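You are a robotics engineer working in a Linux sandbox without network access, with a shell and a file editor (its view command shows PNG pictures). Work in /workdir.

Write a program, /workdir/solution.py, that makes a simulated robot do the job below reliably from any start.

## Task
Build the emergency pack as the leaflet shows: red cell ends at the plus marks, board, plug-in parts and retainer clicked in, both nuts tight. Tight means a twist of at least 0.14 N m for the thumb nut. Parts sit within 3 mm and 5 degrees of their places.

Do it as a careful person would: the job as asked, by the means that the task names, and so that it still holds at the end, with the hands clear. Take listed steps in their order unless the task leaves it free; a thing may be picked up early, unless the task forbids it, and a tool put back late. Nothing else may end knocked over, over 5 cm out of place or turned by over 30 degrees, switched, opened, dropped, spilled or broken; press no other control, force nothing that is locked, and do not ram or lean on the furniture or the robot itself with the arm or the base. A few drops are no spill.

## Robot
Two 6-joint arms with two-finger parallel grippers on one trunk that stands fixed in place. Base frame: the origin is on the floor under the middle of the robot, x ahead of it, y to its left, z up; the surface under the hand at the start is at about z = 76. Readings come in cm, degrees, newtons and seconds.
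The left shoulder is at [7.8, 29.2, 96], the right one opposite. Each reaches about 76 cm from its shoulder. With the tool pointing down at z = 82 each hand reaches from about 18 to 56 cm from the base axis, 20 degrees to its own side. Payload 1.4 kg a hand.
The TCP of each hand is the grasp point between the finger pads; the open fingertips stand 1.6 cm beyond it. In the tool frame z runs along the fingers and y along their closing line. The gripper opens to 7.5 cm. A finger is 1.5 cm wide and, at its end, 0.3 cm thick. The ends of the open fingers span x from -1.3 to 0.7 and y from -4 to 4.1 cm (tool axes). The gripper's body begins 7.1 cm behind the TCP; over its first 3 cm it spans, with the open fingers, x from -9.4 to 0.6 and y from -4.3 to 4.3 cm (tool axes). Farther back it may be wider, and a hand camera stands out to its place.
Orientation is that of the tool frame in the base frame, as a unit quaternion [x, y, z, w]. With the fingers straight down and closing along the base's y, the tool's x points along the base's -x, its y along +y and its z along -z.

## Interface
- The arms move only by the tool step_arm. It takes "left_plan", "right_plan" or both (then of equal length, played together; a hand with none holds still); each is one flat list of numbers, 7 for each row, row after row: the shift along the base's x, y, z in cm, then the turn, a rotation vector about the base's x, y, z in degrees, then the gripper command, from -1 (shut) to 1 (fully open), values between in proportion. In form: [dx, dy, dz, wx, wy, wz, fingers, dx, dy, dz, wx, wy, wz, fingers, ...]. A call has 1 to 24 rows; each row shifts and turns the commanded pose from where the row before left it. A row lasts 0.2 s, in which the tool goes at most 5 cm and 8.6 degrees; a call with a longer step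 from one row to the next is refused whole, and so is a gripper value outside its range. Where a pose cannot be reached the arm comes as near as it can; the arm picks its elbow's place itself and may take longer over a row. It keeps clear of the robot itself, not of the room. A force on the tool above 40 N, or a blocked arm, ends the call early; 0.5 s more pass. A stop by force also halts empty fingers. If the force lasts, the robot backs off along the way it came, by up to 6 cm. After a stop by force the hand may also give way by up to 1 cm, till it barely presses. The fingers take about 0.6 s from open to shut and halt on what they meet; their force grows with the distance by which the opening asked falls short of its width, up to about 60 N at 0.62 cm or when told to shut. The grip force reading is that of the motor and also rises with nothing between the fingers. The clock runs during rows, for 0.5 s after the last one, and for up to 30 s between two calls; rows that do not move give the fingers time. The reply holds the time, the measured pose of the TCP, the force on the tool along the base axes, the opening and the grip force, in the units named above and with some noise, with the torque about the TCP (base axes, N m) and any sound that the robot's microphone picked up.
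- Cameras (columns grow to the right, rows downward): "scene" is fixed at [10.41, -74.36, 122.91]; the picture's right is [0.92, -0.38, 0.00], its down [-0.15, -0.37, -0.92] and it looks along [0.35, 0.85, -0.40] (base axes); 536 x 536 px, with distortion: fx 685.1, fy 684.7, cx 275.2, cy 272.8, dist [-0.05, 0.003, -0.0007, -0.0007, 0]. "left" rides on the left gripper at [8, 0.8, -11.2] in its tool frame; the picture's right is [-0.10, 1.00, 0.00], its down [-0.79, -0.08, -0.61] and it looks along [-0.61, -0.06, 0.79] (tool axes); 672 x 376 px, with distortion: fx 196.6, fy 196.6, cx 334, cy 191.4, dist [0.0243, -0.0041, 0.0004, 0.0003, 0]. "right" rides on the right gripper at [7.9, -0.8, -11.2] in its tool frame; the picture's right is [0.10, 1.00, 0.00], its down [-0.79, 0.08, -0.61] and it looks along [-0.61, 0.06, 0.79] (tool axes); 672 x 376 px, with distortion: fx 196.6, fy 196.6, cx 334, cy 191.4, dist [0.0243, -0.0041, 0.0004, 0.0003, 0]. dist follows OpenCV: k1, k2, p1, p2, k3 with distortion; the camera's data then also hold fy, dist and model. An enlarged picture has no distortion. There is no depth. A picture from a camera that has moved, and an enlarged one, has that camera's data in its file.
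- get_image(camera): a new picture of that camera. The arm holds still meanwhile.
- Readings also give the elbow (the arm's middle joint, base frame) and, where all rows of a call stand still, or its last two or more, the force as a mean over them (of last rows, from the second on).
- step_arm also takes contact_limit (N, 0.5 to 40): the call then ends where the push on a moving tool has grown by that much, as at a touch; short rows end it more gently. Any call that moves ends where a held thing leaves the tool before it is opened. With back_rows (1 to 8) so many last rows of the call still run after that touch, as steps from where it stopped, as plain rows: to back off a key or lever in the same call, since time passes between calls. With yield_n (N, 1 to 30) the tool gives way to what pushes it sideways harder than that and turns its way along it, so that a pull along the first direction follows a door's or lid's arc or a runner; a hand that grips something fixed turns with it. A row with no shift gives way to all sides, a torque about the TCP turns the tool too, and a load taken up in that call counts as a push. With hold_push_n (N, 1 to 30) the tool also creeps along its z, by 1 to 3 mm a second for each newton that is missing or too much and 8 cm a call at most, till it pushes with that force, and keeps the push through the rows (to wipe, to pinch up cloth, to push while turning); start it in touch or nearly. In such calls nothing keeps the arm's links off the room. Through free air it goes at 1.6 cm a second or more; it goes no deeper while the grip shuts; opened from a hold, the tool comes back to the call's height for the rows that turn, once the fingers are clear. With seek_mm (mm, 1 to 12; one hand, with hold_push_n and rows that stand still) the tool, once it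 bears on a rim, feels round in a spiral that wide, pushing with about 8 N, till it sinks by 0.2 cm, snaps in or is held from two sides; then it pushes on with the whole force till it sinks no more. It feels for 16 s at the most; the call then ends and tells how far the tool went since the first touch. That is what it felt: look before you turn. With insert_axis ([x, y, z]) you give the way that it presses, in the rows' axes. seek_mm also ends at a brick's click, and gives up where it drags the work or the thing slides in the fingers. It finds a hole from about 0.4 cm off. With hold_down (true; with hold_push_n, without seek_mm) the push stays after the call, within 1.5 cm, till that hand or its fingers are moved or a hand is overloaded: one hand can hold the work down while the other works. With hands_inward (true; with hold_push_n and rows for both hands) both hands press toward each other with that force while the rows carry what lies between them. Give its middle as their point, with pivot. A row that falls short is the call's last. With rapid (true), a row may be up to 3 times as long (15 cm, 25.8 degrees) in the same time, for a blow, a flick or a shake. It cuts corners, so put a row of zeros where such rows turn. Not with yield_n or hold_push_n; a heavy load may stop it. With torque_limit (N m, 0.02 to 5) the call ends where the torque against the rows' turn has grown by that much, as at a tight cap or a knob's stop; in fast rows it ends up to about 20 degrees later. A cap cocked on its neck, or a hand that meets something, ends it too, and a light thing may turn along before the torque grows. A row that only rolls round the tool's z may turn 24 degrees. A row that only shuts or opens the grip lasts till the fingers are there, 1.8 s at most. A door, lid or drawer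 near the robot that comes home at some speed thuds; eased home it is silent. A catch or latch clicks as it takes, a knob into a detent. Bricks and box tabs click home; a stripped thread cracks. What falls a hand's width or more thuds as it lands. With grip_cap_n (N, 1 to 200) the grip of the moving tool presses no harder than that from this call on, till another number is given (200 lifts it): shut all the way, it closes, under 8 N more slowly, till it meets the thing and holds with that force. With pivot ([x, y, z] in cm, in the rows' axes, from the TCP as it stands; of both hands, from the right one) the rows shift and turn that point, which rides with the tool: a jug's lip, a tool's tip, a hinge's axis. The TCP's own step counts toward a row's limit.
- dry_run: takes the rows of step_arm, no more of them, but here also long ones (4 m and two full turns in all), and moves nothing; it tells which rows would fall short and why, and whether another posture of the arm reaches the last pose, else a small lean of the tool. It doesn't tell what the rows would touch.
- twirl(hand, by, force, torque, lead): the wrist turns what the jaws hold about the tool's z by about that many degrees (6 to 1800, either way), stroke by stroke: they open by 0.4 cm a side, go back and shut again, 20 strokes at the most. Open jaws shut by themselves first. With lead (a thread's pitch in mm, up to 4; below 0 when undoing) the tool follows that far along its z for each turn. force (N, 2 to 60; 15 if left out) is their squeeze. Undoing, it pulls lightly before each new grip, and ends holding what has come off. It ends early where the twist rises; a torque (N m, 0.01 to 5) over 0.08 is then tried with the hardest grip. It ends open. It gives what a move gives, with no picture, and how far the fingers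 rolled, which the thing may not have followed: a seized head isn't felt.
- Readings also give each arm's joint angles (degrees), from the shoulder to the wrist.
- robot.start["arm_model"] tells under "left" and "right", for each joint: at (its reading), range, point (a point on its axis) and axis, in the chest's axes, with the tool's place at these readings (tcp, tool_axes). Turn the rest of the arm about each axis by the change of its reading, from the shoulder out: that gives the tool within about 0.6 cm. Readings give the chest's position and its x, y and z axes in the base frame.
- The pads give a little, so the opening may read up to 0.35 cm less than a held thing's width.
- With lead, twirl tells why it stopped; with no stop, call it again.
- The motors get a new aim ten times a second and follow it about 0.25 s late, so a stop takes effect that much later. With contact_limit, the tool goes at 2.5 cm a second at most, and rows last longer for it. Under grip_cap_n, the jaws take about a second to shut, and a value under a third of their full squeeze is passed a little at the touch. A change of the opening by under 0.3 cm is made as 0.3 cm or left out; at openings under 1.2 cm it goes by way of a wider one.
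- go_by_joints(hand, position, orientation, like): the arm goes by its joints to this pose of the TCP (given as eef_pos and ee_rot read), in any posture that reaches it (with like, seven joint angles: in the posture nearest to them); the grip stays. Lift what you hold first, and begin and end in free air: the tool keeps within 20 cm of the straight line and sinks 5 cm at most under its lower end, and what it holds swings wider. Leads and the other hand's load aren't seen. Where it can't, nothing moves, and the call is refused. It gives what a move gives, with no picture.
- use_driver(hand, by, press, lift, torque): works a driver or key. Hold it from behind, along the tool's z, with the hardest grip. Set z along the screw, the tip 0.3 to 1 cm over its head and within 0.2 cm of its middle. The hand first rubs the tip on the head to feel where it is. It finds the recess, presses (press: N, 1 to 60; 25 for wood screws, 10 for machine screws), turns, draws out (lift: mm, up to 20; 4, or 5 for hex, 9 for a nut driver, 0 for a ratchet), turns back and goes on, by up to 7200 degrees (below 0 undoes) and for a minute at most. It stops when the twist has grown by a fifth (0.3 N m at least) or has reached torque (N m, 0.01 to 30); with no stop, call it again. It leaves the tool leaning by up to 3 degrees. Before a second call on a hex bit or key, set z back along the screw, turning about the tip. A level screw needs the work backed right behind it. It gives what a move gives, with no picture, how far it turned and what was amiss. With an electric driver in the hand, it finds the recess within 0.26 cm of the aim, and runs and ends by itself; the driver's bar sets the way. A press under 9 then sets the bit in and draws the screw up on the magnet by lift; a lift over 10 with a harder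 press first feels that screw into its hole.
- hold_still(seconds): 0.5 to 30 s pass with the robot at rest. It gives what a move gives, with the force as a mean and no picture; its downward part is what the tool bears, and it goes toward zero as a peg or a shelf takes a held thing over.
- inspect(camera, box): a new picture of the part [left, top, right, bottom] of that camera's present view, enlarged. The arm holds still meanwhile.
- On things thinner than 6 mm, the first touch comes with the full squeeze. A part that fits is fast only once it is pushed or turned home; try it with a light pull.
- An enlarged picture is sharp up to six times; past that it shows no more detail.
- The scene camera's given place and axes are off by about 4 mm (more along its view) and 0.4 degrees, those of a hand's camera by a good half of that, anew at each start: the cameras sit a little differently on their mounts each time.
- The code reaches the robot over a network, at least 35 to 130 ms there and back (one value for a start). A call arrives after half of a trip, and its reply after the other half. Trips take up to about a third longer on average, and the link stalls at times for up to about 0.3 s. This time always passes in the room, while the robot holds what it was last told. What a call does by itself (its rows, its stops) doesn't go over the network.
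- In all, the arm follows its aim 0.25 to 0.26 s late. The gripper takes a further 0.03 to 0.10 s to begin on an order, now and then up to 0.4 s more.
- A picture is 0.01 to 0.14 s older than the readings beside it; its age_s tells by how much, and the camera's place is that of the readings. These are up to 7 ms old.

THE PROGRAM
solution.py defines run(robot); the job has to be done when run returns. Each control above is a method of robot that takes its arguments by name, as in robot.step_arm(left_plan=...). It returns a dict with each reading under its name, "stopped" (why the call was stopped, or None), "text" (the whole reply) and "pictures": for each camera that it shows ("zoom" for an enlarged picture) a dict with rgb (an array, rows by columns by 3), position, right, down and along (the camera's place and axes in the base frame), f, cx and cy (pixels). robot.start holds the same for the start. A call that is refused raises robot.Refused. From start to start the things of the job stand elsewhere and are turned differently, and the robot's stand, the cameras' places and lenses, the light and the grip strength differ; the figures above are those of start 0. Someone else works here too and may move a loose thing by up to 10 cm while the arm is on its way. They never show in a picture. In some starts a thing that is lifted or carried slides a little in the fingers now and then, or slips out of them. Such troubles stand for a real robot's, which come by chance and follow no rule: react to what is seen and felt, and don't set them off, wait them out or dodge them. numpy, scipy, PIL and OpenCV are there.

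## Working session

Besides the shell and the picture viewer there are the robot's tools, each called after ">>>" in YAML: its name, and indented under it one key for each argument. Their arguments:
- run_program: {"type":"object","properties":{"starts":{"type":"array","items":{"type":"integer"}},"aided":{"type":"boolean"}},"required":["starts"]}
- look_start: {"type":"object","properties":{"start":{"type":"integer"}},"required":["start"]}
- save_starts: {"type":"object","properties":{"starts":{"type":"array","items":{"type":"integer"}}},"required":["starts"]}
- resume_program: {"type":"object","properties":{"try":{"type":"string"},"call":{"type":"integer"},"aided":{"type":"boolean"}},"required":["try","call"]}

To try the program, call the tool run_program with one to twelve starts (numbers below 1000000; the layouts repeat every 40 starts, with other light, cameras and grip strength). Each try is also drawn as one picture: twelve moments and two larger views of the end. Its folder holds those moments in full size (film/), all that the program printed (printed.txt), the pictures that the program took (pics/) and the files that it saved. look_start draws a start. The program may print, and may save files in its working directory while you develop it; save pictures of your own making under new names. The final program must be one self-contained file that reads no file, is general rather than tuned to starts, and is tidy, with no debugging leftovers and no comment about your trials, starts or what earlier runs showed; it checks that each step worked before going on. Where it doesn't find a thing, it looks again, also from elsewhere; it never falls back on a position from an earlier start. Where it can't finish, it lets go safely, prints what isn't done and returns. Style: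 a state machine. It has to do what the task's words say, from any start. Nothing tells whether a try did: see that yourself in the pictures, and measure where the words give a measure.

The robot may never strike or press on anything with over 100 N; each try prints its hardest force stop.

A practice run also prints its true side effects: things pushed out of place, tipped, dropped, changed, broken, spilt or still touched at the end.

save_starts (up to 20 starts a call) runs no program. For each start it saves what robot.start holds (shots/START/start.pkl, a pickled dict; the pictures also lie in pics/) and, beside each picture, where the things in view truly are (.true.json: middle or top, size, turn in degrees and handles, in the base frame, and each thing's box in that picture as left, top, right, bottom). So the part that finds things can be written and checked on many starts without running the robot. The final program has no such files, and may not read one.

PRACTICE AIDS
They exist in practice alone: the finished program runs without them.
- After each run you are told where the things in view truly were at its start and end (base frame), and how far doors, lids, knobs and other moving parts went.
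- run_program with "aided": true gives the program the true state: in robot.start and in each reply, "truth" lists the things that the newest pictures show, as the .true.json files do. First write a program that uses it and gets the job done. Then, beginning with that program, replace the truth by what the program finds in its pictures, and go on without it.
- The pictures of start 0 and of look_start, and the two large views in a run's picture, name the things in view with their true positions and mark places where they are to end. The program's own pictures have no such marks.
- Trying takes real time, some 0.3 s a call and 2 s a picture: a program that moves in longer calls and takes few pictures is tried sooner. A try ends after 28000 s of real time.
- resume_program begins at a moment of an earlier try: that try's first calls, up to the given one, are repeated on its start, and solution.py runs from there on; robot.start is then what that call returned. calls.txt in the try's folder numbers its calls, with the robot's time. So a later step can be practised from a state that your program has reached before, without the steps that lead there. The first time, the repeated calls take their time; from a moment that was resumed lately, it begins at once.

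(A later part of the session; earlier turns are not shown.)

```bash
cd /workdir && cat src/k_robot.py && cat hooks.py
```

```text
# ----------------------------------------------------------- moving and seeing

# For the left arm: where the tool goes to view the table, its heading and its lean. The right one mirrors them.
STATIONS = [(30, 32, 99, 0, -10), (33, 16, 98, -60, 5), (42, 12, 97, -25, 15), (44, 34, 97, 10, 15),
            (32, 46, 97, 50, -5)]
PARKING = (28, 45, 96, 0, 0)
SHUT = 0.3


def station(side, x, y, z, yaw, lean):
    return pose([x, -SIDE[side] * y, z], tool_down(-SIDE[side] * yaw, lean))


class Worker:
    """Both arms at the bench: getting about, and finding and measuring things."""

    def __init__(self, robot):
        self.arms = [Arm(robot, side) for side in SIDE]
        self.bench = Bench()
        self.calibration = Calibration({arm.side: arm.kinematics for arm in self.arms})
        self.calibrated = False
        self.together = False    # whether both hands are at the pack; else one is parked while the other moves
        self.random = np.random.default_rng(0)

    def other(self, arm):
        return self.arms[arm is self.arms[0]]

    def free_arms(self):
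        return [arm for arm in self.arms if arm.load is None]

    def travel(self, arm, goal, alone=True):
        """Take the tool to a pose by a way that is clear; tells whether there was one."""
        if alone and not self.together:
            self.park(self.other(arm))
        for route in itertools.islice(find_route(arm, self.bench.ground(layer=4.2), goal), 3):
            if arm.can_follow(arm.way(route + [arm.reading_for(goal)])):
                arm.arrive(goal, route)
                return True
        return False

    def park(self, arm):
        """Take a hand out of the other's way; with a load it stays low and well over the table."""
        goal = station(arm.side, *PARKING)
        if arm.load is not None:
            ground = self.bench.ground(layer=4.2)
            goal[:3, 3] = np.clip(goal[:3, 3], *(self.bench.table_corners + [[10, 10, TABLE_Z], [-10, -10, TABLE_Z]]))
            goal[2, 3] += 1.5 - ground.above(ground.wide, apply(goal, hand_points(arm)))
        if np.linalg.norm(gap(arm.pose, goal)[0]) > 6 and not self.travel(arm, goal, alone=False):
            raise Trouble(f"the {arm.side} arm finds no way out")

    def seat_camera(self, arm):
        """Find how the hand's camera sits, from a picture of the fingers."""
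        arm.grip = 1.5
        self.park(arm)
        for _ in range(4):
            arm.fingers(1.5)
            seat = find_seat(arm.look(apply(arm.pose, -0.7 * X), 3.3), arm.opening)
            if seat is not None:
                arm.kinematics.seat = seat
                return
            arm.line(shifted(arm.pose, [3, 2 * SIDE[arm.side], 0]))
        raise Trouble(f"the {arm.side} camera does not show its fingers")

    def survey(self, scatter=0.0):
        """Pictures of the whole table; `scatter` moves the stations about."""
        views = []
        for arm in self.free_arms():
            arm.grip, (width, height) = SHUT, arm.image_size
            for place in STATIONS:
                place = place + scatter * self.random.uniform(-1, 1, 5) * [3, 5, 1, 25, 10]
                if self.travel(arm, station(arm.side, *place)):
                    views += [arm.picture(box) for box in ([0, 0, width, height], [16, 0, width / 2 + 16, height / 2],
                                                           [width / 2 - 16, 0, width - 16, height / 2])]
        for arm in self.arms:
            own = [view for view in views if view.posture[0] == arm.side]
            if arm.table_colour is None and own:
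                arm.table_colour = table_colour(own)
            for view in own:
                view.table = arm.table_colour
        return views

    def find_marks(self, views):
        """Find the case and the cover, and with them a first calibration; tells whether both arms saw them."""
        for arm in self.arms:
            arm.kinematics.errors = Kinematics.USUAL.copy()
        self.calibration = Calibration({arm.side: arm.kinematics for arm in self.arms})
        for view in views:
            view.camera = self.calibration.camera(view.posture)
        found = [(name, view, fit) for view in views for name, fit in rough_sightings(view).items()]
        for name, least in MARKS.items():
            fits = [(view, fit) for kind, view, fit in found if kind == name and fit.support > least]
            groups = [[(view, fit) for view, fit in fits if alike(one.pose, fit.pose, 5, 20)] for _, one in fits]
            for view, fit in max(groups, key=lambda group: sum(fit.support - 0.4 for _, fit in group), default=[]):
                self.calibration.add(view, name, fit)
        if len(self.calibration.marks) < len(MARKS):
            return False
        self.calibration.solve()
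        for view in views:
            self.sight_marks(view)
        sides = [view.posture[0] for (view, _), miss in self.calibration.solve().items() if miss < 8]
        return all(sides.count(side) >= 3 for side in SIDE)

    def sight_marks(self, view):
        sighted = [self.calibration.sight(view, name) for name in self.calibration.marks]
        if any(sighted):
            self.calibration.solve()
        for name, T in self.calibration.marks.items():
            self.bench.things[name].move(T)
        return any(sighted)

    def calibrate(self, arm, wanted=7):
        """Look at the marks from the postures that tell the most about the arm's errors; tells which last showed."""
        calibration, good, shown = self.calibration, 0, {}
        weights = np.diag(1 / np.array([0.04, 0.04, 0.06, 0.3, 0.15, 0.1]))
        for attempt in range(2 * wanted):
            name = list(calibration.marks)[attempt % len(calibration.marks)]
            points = apply(calibration.marks[name], KINDS[name].hull[::7])
            tools, sights, costs = viewpoints(arm, self.bench.ground(), points, (22, 28, 35), 5.0)
            gains = {}
            for k in self.random.permutation(np.flatnonzero((costs < costs.min(initial=NEVER) + 3.5)))[:80]:
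                posture = arm.side, arm.kinematics.reading(tools[k], arm.play), arm.play
                J = weights @ calibration.slopes(posture, name, calibration.marks[name])
                gains[k] = np.linalg.slogdet(np.eye(6) + J @ calibration.covariance @ J.T)[1] - 0.3 * costs[k]
            if any(self.travel(arm, tools[k]) for k in sorted(gains, key=gains.get, reverse=True)[:4]):
                view = arm.look(apply(calibration.marks[name], KINDS[name].corners), 2.0)
                good += self.sight_marks(view)
                shown[name] = (view, name) in calibration.sightings
            if good == wanted:
                break
        return shown

    def screen(self, arm, view, points, without):
        """Tell a hand's view what may hide these points: things on the bench, and the hand's load."""
        self.bench.screen(view, points, without)
        if arm.load is not None:
            view.screens.append((arm.load.kind.shape, inv(arm.kinematics.mount) @ arm.load.in_hand, 0.06))

    def view_of(self, points, margin, unlike=(), **options):
        """Go where some points can be seen well, if possible unlike in earlier views, and take a picture."""
        ground, choices = self.bench.ground(), []
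        for arm in (arm for arm in self.arms if arm.load is None or arm.load.kind.radius < SMALL):
            tools, sights, costs = viewpoints(arm, ground, points, **options)
            for view in unlike:
                costs = costs + 5 * ramp(sights @ unit(points.mean(0) - view.camera[:3, 3]), 0.75, 0.95)
            choices += [(costs[k] + 20 * (arm.load is not None), arm, tools[k]) for k in np.argsort(costs)[:12:3]]
        for _, arm, tool in sorted(choices, key=lambda choice: choice[0]):
            arm.grip = SHUT if arm.load is None else arm.grip
            if self.travel(arm, tool):
                view = arm.look(points, margin)
                self.screen(arm, view, points, [])
                return view
        raise OutOfSight("no arm can look there")

    def examine(self, place, things):
        """Look closely at a place; gives whichever of these lost things lies there its pose."""
        kinds = {thing.kind.shaped(self.bench.assembly(thing)): thing for thing in reversed(things)}
        radius, floor = max(kind.radius for kind in kinds), float(self.bench.floor(things[0].kind, place))
        place = np.append(place[:2], floor + 0.8)
        views = [self.view_of(place + circle(0, 0, radius, 0, 8), 1.5)]
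        guesses = [guess for kind in kinds
                   for guess in first_guesses(views[0], kind, place, floor, 2.0 + (radius > SMALL))]
        enough = 0.42 if things[0].name in FIXTURES else 0.58
        for least in (enough - 0.15, enough - 0.08, enough - 0.04):
            ranked = ranked_guesses(guesses)
            merit, best = ranked[0]
            if merit < least:
                return None
            rivals = [score for score, guess in ranked
                      if guess.kind is not best.kind or best.kind.turn_between(guess.pose, best.pose) > 20]
            if len(views) > 1 and merit > enough + 0.1 and merit > max(rivals, default=0) + 0.04:
                break
            points = apply(best.pose, best.kind.hull)
            views.append(self.view_of(points, 1.2, unlike=views))
            guesses = [guess for score, guess in ranked[:6] if score > merit - 0.2]
            silhouettes = {kind: Silhouette(views[-1], kind, points.mean(0)) for kind in kinds}
            for guess in guesses:
                guess.refine(silhouettes[guess.kind], 0.7 if floor == TABLE_Z else 1.2)
            merit, best = ranked_guesses(guesses)[0]
            if merit < enough + 0.12 and things[0].name not in FIXTURES:
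                guesses += best.tipped()
        merit, best = ranked_guesses(guesses)[0]
        middle = apply(best.pose, best.kind.centre)
        known = [thing.middle for thing in self.bench.placed() if 0.5 < thing.kind.radius / best.kind.radius < 2]
        if merit < enough or any(np.linalg.norm(other - middle) < 0.7 for other in known):
            return None
        kinds[best.kind].move(self.bench.settled(best.kind, best.pose))
        return kinds[best.kind]

    def search(self, thing, tops, everywhere, near=None):
        """Look for a lost thing wherever these top views show its colour."""
        colour = PART_COLOURS.get(thing.kind.name)
        places = likely_places(tops, thing.kind, self.bench.open_ground(tops[0], thing.kind, everywhere))
        for place in (place for place in places if near is None or np.linalg.norm((place - near)[:2]) < 18):
            same = [other for other in self.bench.lost()
                    if other is not thing and colour and PART_COLOURS.get(other.kind.name) == colour]
            with contextlib.suppress(OutOfSight):
                if thing.pose is None:
                    self.examine(place, [thing] + same)

    def search_near(self, thing):
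        """Look for a lost thing round the place where it last was."""
        views, points = [], circle(*thing.last[:2], 8 + thing.kind.radius, TABLE_Z + 1, 8)
        with contextlib.suppress(OutOfSight):
            if self.examine(thing.last, [thing]):
                return
            for _ in range(3):
                views.append(self.view_of(points, 5.0, unlike=views, distances=(29, 36, 45)))
        if views:
            self.search(thing, self.bench.top_views(views), True, thing.last)
@wrap_method(Job,'calibrate')
def _(f,self):
    out=f(self); C=self.worker.calibration
    log('  misses',np.sort(list(C.solve().values())).round(0))
    for a in self.worker.arms: log('  ',a.side,a.kinematics.errors)
    for k,T in C.marks.items(): log('  ',k,round(heading(T[:,0]),1),vs_truth(k,apply(T,KINDS[k].centre)))
    L=self.bench.leaflet; log('   leaflet',round(heading(L[:,0])-90,1),vs_truth('leaflet',apply(L,[9.65,0,13.3])))
    return out
LAST={}
@wrap_method(Guess,'refine')
def _(f,self,sil,*a):
    out=f(self,sil,*a); self.view=sil.view; return out
_rg=sol.ranked_guesses
def _ranked(guesses):
    R=_rg(guesses); g=R[0][1]
    if LAST.get('v') is not g.view:
        LAST['v']=g.view; n=draw(g.view,[(g.kind.shape,g.pose)],g.kind.name)
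        log(f'    view {n}',' | '.join(f'{h.kind.name[:4]} {m:.2f} s{h.supports[-1]:.2f} a{h.agreed[-1]/h.areas[-1]:.2f} d{h.kind.turn_between(h.pose,g.pose):.0f}' for m,h in R[:4]))
    return R
sol.ranked_guesses=_ranked
@wrap_method(Worker,'examine')
def _(f,self,place,things):
    log('  examine',place,[t.name for t in things]); t=f(self,place,things)
    if t: log('  found',t.name,t.middle,'up',t.pose[2,:3],'yaw x/y',round(heading(t.pose[:,0])),round(heading(t.pose[:,1])),vs_truth(t.name,t.middle))
    return t
_fs=sol.find_shape
def _find(shape,T,view,spread,reach):
    fit=_fs(shape,T,view,spread,reach); LAST['fit']=(shape,T,fit); LAST['view']=view; LAST.get('all',[]).append(fit); return fit
sol.find_shape=_find
def fitlog(tag,view,frame=np.eye(4)):
    shape,T,fit=LAST['fit']; n=draw(view,[(shape,fit.pose)],tag); c=shape.corners().mean(0); R=frame[:3,:3]
    log(f'    {n} {tag} s{fit.support:.2f} moved',R.T@(apply(fit.pose,c)-apply(T,c)),(R.T@gap(T,fit.pose)[1]).round(1))
@wrap_method(Fitter,'measure')
def _(f,self,arm,view,thing,*a,**k):
    try: return f(self,arm,view,thing,*a,**k)
    finally: fitlog(thing.name,view)
@wrap_method(Fitter,'measure_load')
def _(f,self,arm,view,*a,**k):
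    th=arm.load; before=th.in_hand; LAST['all']=[]
    try: return f(self,arm,view,*a,**k)
    finally:
        tool=view.camera@inv(arm.kinematics.mount); A=LAST.pop('all'); fit=next((x for x in A if np.allclose(x.pose,tool@th.in_hand)),A[0])
        LAST['fit']=(LAST['fit'][0],tool@before,fit); fitlog('held_'+th.name,view,arm.pose)
        if len(A)>1: log('      wide',np.array([x.support for x in A]))
        if ROBOT[0] and ROBOT[0].truth: log('      held',vs_truth(th.name,apply(tool@th.in_hand,th.kind.centre)))
@wrap_method(Fitter,'find_in_seat')
def _(f,self,arm,thing):
    out=f(self,arm,thing); fitlog('seat_'+thing.name,LAST['view']); truth_rel(self.bench,thing); return out
def truth_rel(b,th):
    r=ROBOT[0]
    if not r.truth: return
    c=r.truth['case'][0]; C=pose([c['centre'][0],c['centre'][1],76],rz(c['yaw'])); want=apply(inv(b.case.pose)@th.home,th.kind.centre)
    L=[(apply(inv(C),t['centre']),t) for t in r.truth[th.kind.name]]; p,t=min(L,key=lambda x:np.linalg.norm(x[0]-want))
    log('   truth in case',th.name,p,'want',want,'yaw',t['yaw']-c['yaw'],'tilt',t['tilt'],'case',c['centre'],c['yaw'])
def tilt(T): return round(angle_between(T[:3,2],-Z)),round(heading(T[:3,1]))
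@wrap_method(Fitter,'pick')
def _(f,self,arm,th,grasp,width):
    tool=th.kind.squared(th.pose)@grasp; log('  pick',arm.side,th.name,th.middle,f'width {width:.2f} lean/y',tilt(tool),'q',inverse(arm.side,tool).round())
    out=f(self,arm,th,grasp,width); log('   ->',out,'opening',arm.opening); return out
@wrap_method(Fitter,'hover')
def _(f,self,arm,tool,*a):
    if arm.load: log('  hover',arm.side,tool[:3,3],'lean/y',tilt(tool),'q',inverse(arm.side,tool).round())
    return f(self,arm,tool,*a)
TRACE=[None]
@wrap_method(Arm,'shift')
def _(f,self,by):
    c=self.clicks; f(self,by)
    if TRACE[0] is not None: TRACE[0].append((self.pose[2,3],self.force[2],self.clicks-c))
def traced(tag,z0,f,arm,*a,**k):
    TRACE[0]=[]; f0=arm.force[2]
    try: out=f(*a,**k); return out
    finally: log('   '+tag,' '.join(f'{z-z0:.2f}:{F-f0:.0f}'+'*'*c for z,F,c in TRACE[0])); TRACE[0]=None
@wrap_method(Arm,'push')
def _(f,self,z,*a): return traced('push',z,f,self,self,z,*a)
@wrap_method(Arm,'descend')
def _(f,self,T,*a,**k): return traced('descend',T[2,3],f,self,self,T,*a,**k)
@wrap_method(Fitter,'enter')
def _(f,self,arm,aim):
    out=f(self,arm,aim); log(f'   entered {out:.2f}'); return out
@wrap_method(Job,'step')
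def _(f,self):
    n=len(self.troubles); f(self)
    for t in self.troubles[n:]: log('  TROUBLE',t)
    if self.worker.calibrated: self.worker.calibration.sightings={}
_fe=sol.fit_edges
def _fit(shape,T,views,*a,**k):
    fit=_fe(shape,T,views,*a,**k)
    if shape is STUD: n=draw(views[0],[(STUD,fit.pose)],'stud'); log(f'    {n} stud s{fit.support:.2f}',(inv(T)@fit.pose)[:3,3])
    return fit
sol.fit_edges=_fit
@wrap_method(Fitter,'find_stud')
def _(f,self,arm):
    f(self,arm); nut=arm.load; log('   stud at',nut.home[:3,3])
_sp=sol.find_spin
def _spin(shape,T,view):
    U=_sp(shape,T,view); log('      spin',round(rotvec(inv(T)@U)[2],1),'up %.2f'%U[2,2],'yaw',round(heading(U[:,0]),1)); return U
sol.find_spin=_spin
@wrap_method(Fitter,'stroke')
def _(f,self,arm,nut,twists):
    n=len(twists); out=f(self,arm,nut,twists); r=ROBOT[0]; s=''
    if r.truth: t=min(r.truth['nut'][-2:],key=lambda t:np.linalg.norm(t['centre']-nut.home[:3,3])); s=f"true z {t['centre'][2]} yaw {t['yaw']}"
    log('  stroke',np.array(twists[n:]),'base',np.median(twists).round(2),out,s); return out
@wrap_method(Fitter,'start_thread')
def _(f,self,arm,nut):
    out=f(self,arm,nut); log('  caught',out); return out
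@wrap_method(Fitter,'sight_nut')
def _(f,self,arm,nut):
    try: return f(self,arm,nut)
    finally:
        fitlog('onstud' if LAST['fit'][0] is nut.kind.shape else 'onstud_case',LAST['view'])
        if nut.pose is not None: log('      hand off',arm.pose[:3,3]-self.at_nut(arm,nut)[:3,3],f'level {nut.level-nut.home[2,3]:.2f}')
_fl=sol.find_large_shape
def _findl(shape,T,view,spread,*a):
    fit=_fl(shape,T,view,spread,*a); LAST['fit']=(shape,T,fit); LAST['view']=view; return fit
sol.find_large_shape=_findl
```

```bash
cd /workdir && cat src/l_handling.py
```

```text
# ---------------------------------------------------------------- handling

SPARE = 0.22
SHOWN = 0.52                 # the share of a thing's edges that has to show
CLICKING = ("board", "retainer", *PLUGS)

# How high above its seat a part begins to enter, and from how high the seat shows under it.
ENTRY = {"board": 0.8, "cell": 0.8, "retainer": 0.6, "cover": 1.45, "nut": 1.05, **dict.fromkeys(PLUGS, 0.7)}
OVERVIEW = {"cover": 4.7, "nut": 4.2}
STUD_SIGHT = 3.0             # the height of a nut from which all of its stud shows
NUT_WIDTH, NUT_OPENING = 2.16, 3.8
NUT_GRIP = 2.1               # how high the tool is above the foot of the nut that it turns
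THREAD_LENGTH, THREAD_PITCH = 0.6, 0.08
PULL = 0.9                   # how far a nut is pulled to try its thread
TIGHT = 0.2                  # the twist (N m) to which a nut is tightened, well above the 0.14 that it needs
CELL_DROP = 0.3              # a cell is let go about this far above its seat, to keep the fingers off the sockets


def feelers(kind):
    """The offsets with which a part is tried, one after the other, when it meets the rim of its seat."""
    shifts = [pose(0.15 * axis) for axis in (X, -X, Y, -Y)]
    turns = [pose(rotation=rz(k * min(math.degrees(0.15 / kind.reach), 10))) for k in (1, -1) if kind.name != "nut"]
    return [np.eye(4)] * 2 + (turns + shifts if kind.name == "button" else shifts + turns)


class BadGrip(Trouble):
    """The held thing has to be put down and taken anew."""


class Fitter(Worker):
    """Picks things up, puts them down and fits them."""

    def hover(self, arm, tool, least=3.0):
        """Go above a tool pose, clear of what stands round it; tells whether there was a way."""
        ground = self.bench.ground()
        height = max(least, 0.6 - ground.above(ground.wide, apply(tool, hand_points(arm))))
        return self.travel(arm, arm.kinematics.tool(raised_reading(arm, tool, height), arm.play))

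    def rise(self, arm, height):
        arm.follow(arm.way([raised_reading(arm, arm.pose, height)], 1.0))

    def measure(self, arm, view, thing, shift, turn):
        """Correct the pose of a thing on the bench from a picture."""
        if thing in self.bench.family(self.bench.case):
            self.bench.level_case()
        self.screen(arm, view, apply(thing.pose, thing.kind.hull), self.bench.family(thing))
        find = functools.partial(find_shape, reach=2 * shift) if thing.kind.radius < SMALL else find_large_shape
        fit = find(self.bench.assembly(thing), thing.pose, view, self.bench.spread(thing, shift, turn))
        if fit.support < SHOWN or belied(thing.kind, fit.pose, view):
            thing.lose()
            raise Trouble(f"the {thing.name} is not where it was")
        thing.move(find_spin(thing.kind.shape, fit.pose, view) if thing.name == "button" else fit.pose)

    def measure_load(self, arm, view, fresh=False):
        """Find from a picture how the held thing sits in the hand; unless the grip is fresh it may have slid down."""
        thing, tool = arm.load, view.camera @ inv(arm.kinematics.mount)
        shape, pinch = self.bench.assembly(thing), apply(tool, PINCH)
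        self.bench.screen(view, apply(tool @ thing.gripped, thing.kind.hull), [])

        def fit_near(pitch, doubt, slide, reach):
            T = tool @ pose(PINCH, ry(pitch)) @ pose(-PINCH) @ thing.gripped
            spread = spread_about(T, pinch, [doubt, 0.04, 0.04], [1.0, 5.0, 1.5], tool[:3, :3])
            spread[:3, :3] += slide ** 2 * np.outer(T[2, :3], T[2, :3])
            return find_shape(shape, T, view, spread, reach)

        fit = fit_near(0, 0.15, 0.04, 0.4) if fresh else fit_near(0, 0.04, 0.3, 0.4)
        if fit.support < SHOWN + 0.08 and not fresh:
            wide = max((fit_near(pitch, 0.2, 0.8, 1.2) for pitch in (0, -12, 12, -25, 25)), key=lambda f: f.support)
            if wide.support > max(fit.support, SHOWN) + 0.1:
                apart = np.subtract(*(view.project(apply(f.pose, thing.kind.hull)) for f in (fit, wide)))
                if np.abs(apart).max() > 0.25 * view.scale(pinch):
                    fit, thing.gripped = wide, inv(tool) @ wide.pose
        if fit.support < SHOWN:
            raise BadGrip(f"the {thing.name} does not show in the hand")
        spin = inv(fit.pose) @ find_spin(shape, fit.pose, view) if thing.name == "button" else np.eye(4)
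        thing.in_hand, thing.gripped = inv(tool) @ fit.pose @ spin, thing.gripped @ spin

    def load_points(self, arm):
        return apply(arm.pose @ arm.load.in_hand, arm.load.kind.hull)

    def check_load(self, arm, beside=np.empty((0, 3)), margin=0.8):
        """Look at the held thing and at some points beside it, and make sure that it has not slid; gives the view."""
        thing = arm.load
        arm.rest()
        view, before = arm.look(np.vstack([self.load_points(arm), beside]), margin), thing.in_hand
        self.measure_load(arm, view)
        slide = np.linalg.norm(apply(thing.in_hand, thing.kind.centre) - apply(before, thing.kind.centre))
        if slide > 0.45 or thing.kind.turn_between(before, thing.in_hand) > 8:
            raise Trouble(f"the {thing.name} has slid in the hand")
        return view

    def sight_loose(self, arm, thing):
        """Measure a thing that the hand is about to touch; tells how far it lay from where it was thought to be."""
        before = thing.middle
        self.measure(arm, arm.look(apply(thing.pose, thing.kind.hull), 1.0), thing, 0.3, 3.0)
        moved = np.linalg.norm(thing.middle - before)
        if moved > 0.7:
            raise Trouble(f"the {thing.name} has been moved")
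        return moved

    def approach(self, arm, thing, grasp, width):
        """Bring the open fingers on both sides of a thing; tells whether there was a way to it."""
        kind = thing.kind
        arm.grip = min(width + 2.0, FULL_OPENING)
        if not self.hover(arm, kind.squared(thing.pose) @ grasp):
            return False
        ground = self.bench.ground()
        for _ in range(2):
            moved = self.sight_loose(arm, thing)
            tool = kind.squared(thing.pose) @ grasp
            sure = max(5 * moved, np.linalg.norm(gap(arm.pose, tool)[0][:2])) < 1.5
            arm.grip = min(width + 2 * SPARE + 0.1, FULL_OPENING)
            clear = 0.4 - ground.above(ground.near, apply(tool, place_fingers(width, SPARE)))
            arm.settle(shifted(tool, max(clear, 0.8) * Z))
            if sure:
                break
        if arm.descend(tool, 0.5):
            if arm.pose[2, 3] > tool[2, 3] + 0.45:
                self.bench.lose_near(thing.middle, 2.0)
                raise Trouble(f"the fingers meet something beside the {thing.name}")
            arm.shift(0.1 * Z)
        return True

    def drag(self, arm, thing, grasp, width, shift):
        """Pinch a thing gently and draw it over the table; tells whether there was a way to it."""
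        if not self.approach(arm, thing, grasp, width):
            return False
        arm.fingers(0.0, GENTLE)
        thing.move(shifted(thing.pose, shift))
        arm.line(shifted(arm.pose, shift + 0.3 * Z), 0.7)
        arm.fingers(min(width + 0.7, FULL_OPENING))
        self.rise(arm, 3.0)
        return True

    def rake(self, arm, thing, tool, shift):
        """Draw a small thing over the table with the shut fingertips; tells whether there was a way to it."""
        arm.grip, offset = SHUT, shifted(tool, -thing.middle)
        if not self.hover(arm, tool):
            return False
        self.sight_loose(arm, thing)
        tool, height = shifted(offset, thing.middle), apply(thing.pose, thing.kind.corners)[:, 2].max() - TABLE_Z
        arm.settle(shifted(tool, height * Z), 0.15)
        arm.descend(shifted(tool, -0.7 * Z))
        thing.move(shifted(thing.pose, shift))
        arm.line(shifted(arm.pose, shift), 0.4)
        self.rise(arm, 3.0)
        return True

    def pick(self, arm, thing, grasp, width):
        """Take a thing by a grasp; tells whether there was a way to it."""
        kind = thing.kind
        if not self.approach(arm, thing, grasp, width):
            return False
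        arm.fingers(0.0)
        if not -0.4 < arm.opening - width < 0.2:
            arm.fingers(min(max(arm.opening, width) + 0.7, FULL_OPENING))
            thing.lose()
            raise Trouble(f"the fingers did not close on the {thing.name}")
        thing.seen = kind.squared(thing.pose) if kind.name == "cell" else thing.pose
        off = inv(arm.pose) @ kind.squared(thing.pose) @ grasp
        snapped = pose(apply(off, PINCH) * [1, 0, 1], ry(rotvec(off)[1])) @ pose(-PINCH)
        thing.in_hand = thing.gripped = snapped @ inv(off) @ inv(arm.pose) @ thing.pose
        arm.load, arm.load_width = thing, arm.opening
        with contextlib.suppress(BadGrip):
            self.measure_load(arm, arm.look(self.load_points(arm), 0.8), fresh=True)
        thing.gripped = thing.in_hand
        self.rise(arm, 3.0)
        if kind.radius < SMALL:
            arm.fingers(0.0, GENTLE)
        return True

    def let_go(self, arm):
        """Open the fingers; where their tips are wedged between other things, ease them and try a little higher."""
        thing, wanted = arm.load, min(arm.opening + 0.7, FULL_OPENING)
        thing.seen, thing.in_hand, arm.load = arm.pose @ thing.in_hand, None, None
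        arm.fingers(wanted)
        for _ in range(6):
            if arm.opening < wanted - 0.2:
                arm.fingers(arm.opening - 0.3)
                arm.shift(0.25 * Z)
                arm.fingers(wanted)

    def set_down(self, arm, place):
        """Put the held thing on the table below the hand."""
        thing, shown = arm.load, True
        try:
            self.check_load(arm)
        except BadGrip:
            shown = False
        tool = place @ inv(thing.in_hand)
        arm.settle(shifted(tool, (0.6 if shown else 1.8) * Z), 0.1)
        arm.descend(shifted(tool, -0.6 * Z))
        if shown and arm.pose[2, 3] > tool[2, 3] + 0.8:
            self.bench.lose_near(place[:3, 3], thing.kind.radius + 10)
            raise Trouble(f"something lies under the {thing.name}")
        self.let_go(arm)
        thing.seen = self.bench.flattened(thing.kind, thing.seen)[1]
        if not shown:
            thing.lose()
        self.rise(arm, 3.0)

    def reach_seat(self, arm, aim):
        """Go where the held part and its seat both show; tells whether there was a way."""
        thing = arm.load
        tools = np.array([aim @ pose(y * Y) @ inv(thing.in_hand) for y in ((-7, 7) if thing.name == "cover" else (0,))])
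        costs = reach_cost(arm, self.bench.ground(), tools) + 0.2 * np.abs(tools[:, 0, 3] - 33)
        return any(self.hover(arm, tools[k], OVERVIEW.get(thing.kind.name, 3.0)) for k in np.argsort(costs))

    def sight_pair(self, arm, shift):
        """Measure the held part and its host in one picture; gives the view."""
        thing = arm.load
        view = self.check_load(arm, apply(thing.home, thing.kind.hull * [1, 1, 0]), 1.5)
        self.measure(arm, view, thing.host, shift, 3 * shift)
        return view

    def find_stud(self, arm):
        """Correct the pack's place by the stud under the held nut, which is sighted from two sides."""
        nut, total, middle = arm.load, np.zeros((3, 3)), np.zeros(3)
        quarter = self.sweep(arm, nut, arm.pose, 1, 90)
        for poses in (quarter, quarter[::-1]):
            arm.follow(poses)
            view = self.sight_pair(arm, 0.3)
            fit = fit_edges(STUD, nut.home, [view], [0.1, 0.1, 0.02, 0.1, 0.1, 0.1], (8, 4, 3))
            point = apply(fit.pose if fit.support > SHOWN else nut.home, 0.7 * Z)
            sight = unit(point - view.camera[:3, 3])
            weight = np.eye(3) - 0.97 * np.outer(sight, sight)
            total, middle = total + weight, middle + weight @ point
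        nut.host.move(shifted(nut.host.pose, np.linalg.solve(total, middle) - apply(nut.home, 0.7 * Z)))

    def line_up(self, arm, aim, height):
        """Bring the held part above its aim, which is given from its seat; gives the tool's pose at the aim."""
        tool = arm.load.home @ aim @ inv(arm.load.in_hand)
        if np.linalg.norm(gap(arm.pose, tool)[0][:2]) > 0.8:
            arm.arrive(shifted(tool, max(arm.pose[2, 3] - tool[2, 3], height) * Z), [])
        arm.settle(shifted(tool, height * Z), 0.04)
        return tool

    def enter(self, arm, aim):
        """Put the held part into its seat; tells how high above its aim it stopped."""
        thing, name = arm.load, arm.load.kind.name
        arm.fingers(0.0)
        self.sight_pair(arm, 0.3)
        if name == "nut":
            self.line_up(arm, aim, STUD_SIGHT)
            self.find_stud(arm)
        elif name != "cover":
            self.line_up(arm, aim, ENTRY[name] + 0.6)
            self.sight_pair(arm, 0.1)
        tool = self.line_up(arm, aim, ENTRY[name] + 0.25)
        if name in CLICKING:
            arm.ease(arm.push(tool[2, 3], ENTRY[name], 26.0))
        elif name == "cell":
            tool = shifted(tool, (thing.home[2, 3] - apply(tool, place_fingers(0, 0))[:, 2].min()) * Z)
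            arm.descend(tool, 0.15)
        else:
            arm.descend(shifted(tool, -0.3 * Z), 0.15)
        return arm.pose[2, 3] - tool[2, 3]

    def touch(self, arm, host, spot, most_lean, shunned=None):
        """Bring the shut fingertips just above a spot on a thing; gives the tool's height at the touch, or None.

        The hand keeps as far as it can from the upright through the place `shunned`.
        """
        point = apply(host.pose, spot)
        outward = rz(heading(point - arm_base(arm.side)))
        tools = np.array([pose(point, outward @ rz(way) @ ry(-lean) @ tool_down(yaw - way)) @ pose(-PINCH - 0.25 * Z)
                          for way, lean, yaw in grid((0, -45, 45), range(0, most_lean + 1, 10), range(0, 360, 15))])
        costs = grip_costs([arm], self.bench.ground(), pose(0.6 * Z) @ tools, np.zeros(len(tools)))[0]
        if shunned is not None:
            apart = np.linalg.norm((carried(tools, BODY_POINTS) - shunned)[..., :2], axis=2).min(1)
            costs += 0.7 * np.maximum(22 - apart, 0)
        arm.grip = SHUT
        for k in np.argsort(costs)[:30:6]:
            if costs[k] < NEVER and self.hover(arm, tools[k]) and arm.can_follow(arm.way([arm.reading_for(tools[k])])):
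                self.measure(arm, arm.look(point + circle(0, 0, 1, 0, 4), 3.0), host, 0.3, 1.0)
                tool = shifted(tools[k], apply(host.pose, spot) - point)
                arm.settle(shifted(tool, 0.8 * Z))
                return tool[2, 3]
        return None

    def press(self, thing):
        """Press a part that stands in its seat with the shut fingertips; gives the arm that did it."""
        corners = thing.kind.corners
        top = apply(thing.seat, corners[corners[:, 2] > corners[:, 2].max() - 0.05].mean(0))
        for arm in sorted(self.arms, key=lambda arm: np.linalg.norm(thing.middle - arm_base(arm.side))):
            z = self.touch(arm, thing.host, top, 20)
            if z is not None:
                arm.ease(arm.push(z, 0.9, 32.0))
                self.rise(arm, 3.0)
                return arm
        raise Trouble(f"no hand can press the {thing.name}")

    def steady(self, arm, nut):
        """Hold the cover down at the end away from a nut."""
        self.together = nut.held
        z = self.touch(arm, self.bench.case, [-9.4 * np.sign(nut.seat[0, 3]), 0, COVER_TOP], 50, nut.home[:3, 3])
        if z is None or arm.push(z, 0.9, 12.0) < 5:
            raise Trouble("no hand can hold the pack down")
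        self.together = True

    def draw_back(self, arm):
        """Lift a hand off the work."""
        self.together = False
        if arm.pose[2, 3] < TABLE_Z + 10:
            self.rise(arm, 4.0)

    def find_in_seat(self, arm, thing):
        """Look at a part that should be in its seat; gives its pose, or None if it doesn't show there."""
        arm.rest()
        view = arm.look(apply(thing.pose, thing.kind.hull), 1.5)
        self.measure(arm, view, thing.host, 0.2, 1.0)
        self.bench.screen(view, apply(thing.pose, thing.kind.hull), [thing])
        spread = spread_about(thing.pose, thing.middle, [0.06, 0.06, 0.4], [2.0, 2.0, 2.0])
        fit = find_shape(thing.kind.shape, thing.pose, view, spread, 0.5)
        turned = thing.kind.name == "cell" and wrong_way_round(fit.pose, view)
        return fit.pose if fit.support > SHOWN and not turned else None

    def sweep(self, arm, nut, tool, way, most=180):
        """The poses through which a tool pose can be turned round a nut's stud: clockwise, or back if `way` is -1."""
        stud = nut.home[:3, 3]
        tools = np.array([pose(stud, rz(-way * angle)) @ pose(-stud) @ tool for angle in np.arange(0, most + 1, 7.5)])
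        ground = self.bench.ground(self.bench.family(self.bench.case))
        costs = grip_costs([arm], ground, tools, np.full(len(tools), arm.opening))[0]
        free = (costs < NEVER) & (np.abs(inverse(arm.side, tools)[:, 5]) < 105) | (np.arange(len(tools)) < 3)
        for count in range(np.argmin(np.append(free, False)), 1, -3):
            poses = arm.way([arm.reading_for(T) for T in tools[1:count]], turn=8.5)
            if arm.can_follow(poses):
                return poses
        raise Trouble(f"the hand has no room to turn the {nut.name}")

    def sight_seat(self, arm, nut):
        """Measure the pack at a nut; gives the camera's pose as seen from the nut's seat."""
        view = arm.look(apply(nut.home, circle(0, 0, 3.2, 0, 8)), 0.5)
        self.measure(arm, view, nut.host, 0.3, 1.0)
        return inv(nut.home) @ view.camera

    def start_thread(self, arm, nut):
        """Turn the held nut onto its stud; tells whether a light pull then takes the pack along."""
        nut.level = min((arm.pose @ nut.in_hand)[2, 3], nut.home[2, 3] + THREAD_LENGTH)
        arm.follow(self.sweep(arm, nut, shifted(arm.pose, -0.35 * Z), 1))
        low = self.sight_seat(arm, nut)
        arm.rows([np.append(PULL * Z, np.zeros(3)) / 4] * 4)
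        try:
            high = self.sight_seat(arm, nut)
        finally:
            arm.shift(-0.7 * PULL * Z)
        sight, caught, free = (unit(inv(T)[:3, 3]) for T in (high, low, shifted(low, PULL * Z)))
        return sight @ caught > sight @ free

    def at_nut(self, arm, nut, yaw=None):
        """The upright tool pose that grips a nut on its stud, unless told otherwise turned like the hand."""
        yaw = heading(arm.pose[:3, 1]) - 90 if yaw is None else yaw
        return pose(np.append(nut.home[:2, 3], nut.level + NUT_GRIP), tool_down(yaw))

    def straddle(self, arm, nut):
        """Bring the open fingers on both sides of a nut on its stud."""
        tools = np.array([self.at_nut(arm, nut, yaw) for yaw in range(0, 360, 30)])
        costs = reach_cost(arm, self.bench.ground(), tools) + np.nan_to_num(np.abs(inverse(arm.side, tools)[:, 5])) / 50
        arm.grip = NUT_OPENING
        if not any(self.hover(arm, tools[k]) for k in np.argsort(costs)[:4] if costs[k] < NEVER):
            raise Trouble(f"no arm gets to the {nut.name}")
        self.sight_seat(arm, nut)
        arm.settle(shifted(self.at_nut(arm, nut), 1.6 * Z), 0.1)
        arm.descend(self.at_nut(arm, nut), 0.5)

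    def sight_nut(self, arm, nut):
        """Correct the pack's place by a nut on its stud, while the other hand holds the far end."""
        self.bench.level_case()
        view = arm.look(apply(nut.home, circle(0, 0, 3.2, 0, 8)), 0.5)
        stud, far = (apply(nut.host.pose, k * nut.seat[:3, 3]) * [1, 1, 0] for k in (1, -1))
        T = pose(stud + nut.level * Z)
        fit = find_shape(nut.kind.shape, T, view, spread_about(T, T[:3, 3], [0.3, 0.3, 0.08], 0.7), 0.6)
        if fit.support < SHOWN:
            self.measure(arm, view, nut.host, 0.3, 1.0)
        else:
            seen = fit.pose[:3, 3] * [1, 1, 0]
            nut.host.move(pose(seen, rz(heading(seen - far) - heading(stud - far))) @ pose(-stud) @ nut.host.pose)

    def grip_nut(self, arm, nut):
        """Turn the open hand back round a nut on its stud and close it; tells whether it holds the nut."""
        if np.linalg.norm(gap(arm.pose, self.at_nut(arm, nut))[0]) > 1.2:
            self.straddle(arm, nut)
        arm.fingers(NUT_OPENING)
        arm.follow(self.sweep(arm, nut, shifted(self.at_nut(arm, nut), 0.15 * Z), -1))
        self.sight_nut(arm, nut)
        tool = self.at_nut(arm, nut)
        if np.linalg.norm(gap(arm.pose, tool)[0]) > 1.0:
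            return False
        arm.settle(tool, 0.08, 3)
        arm.fingers(0.0)
        return abs(arm.opening - NUT_WIDTH) < 0.3

    def stroke(self, arm, nut, twists):
        """Turn a nut as far as the wrist goes and note the twists felt; tells whether it is tight."""
        if not self.grip_nut(arm, nut):
            arm.fingers(NUT_OPENING)
            self.rise(arm, 2.5)
            T = self.find_in_seat(arm, nut)
            if T is None:
                nut.unfit()
                raise Trouble(f"the {nut.name} is not on its stud")
            nut.level = min(nut.level, T[2, 3])
            return False
        start, felt = arm.q[5], 0.0
        poses = self.sweep(arm, nut, self.at_nut(arm, nut), 1)
        while len(poses) > 1 and felt < TIGHT:
            count = 3 if twists and twists[-1] - np.median(twists) > 0.4 * TIGHT else 8
            arm.follow(poses[:count + 1])
            poses = poses[count:]
            twists.append(arm.twist)
            felt = np.mean(twists[-4:]) - np.median(twists)
        nut.level = max(nut.level - THREAD_PITCH * abs(arm.q[5] - start) / 360, nut.home[2, 3])
        arm.fingers(NUT_OPENING)
        return felt >= TIGHT
```

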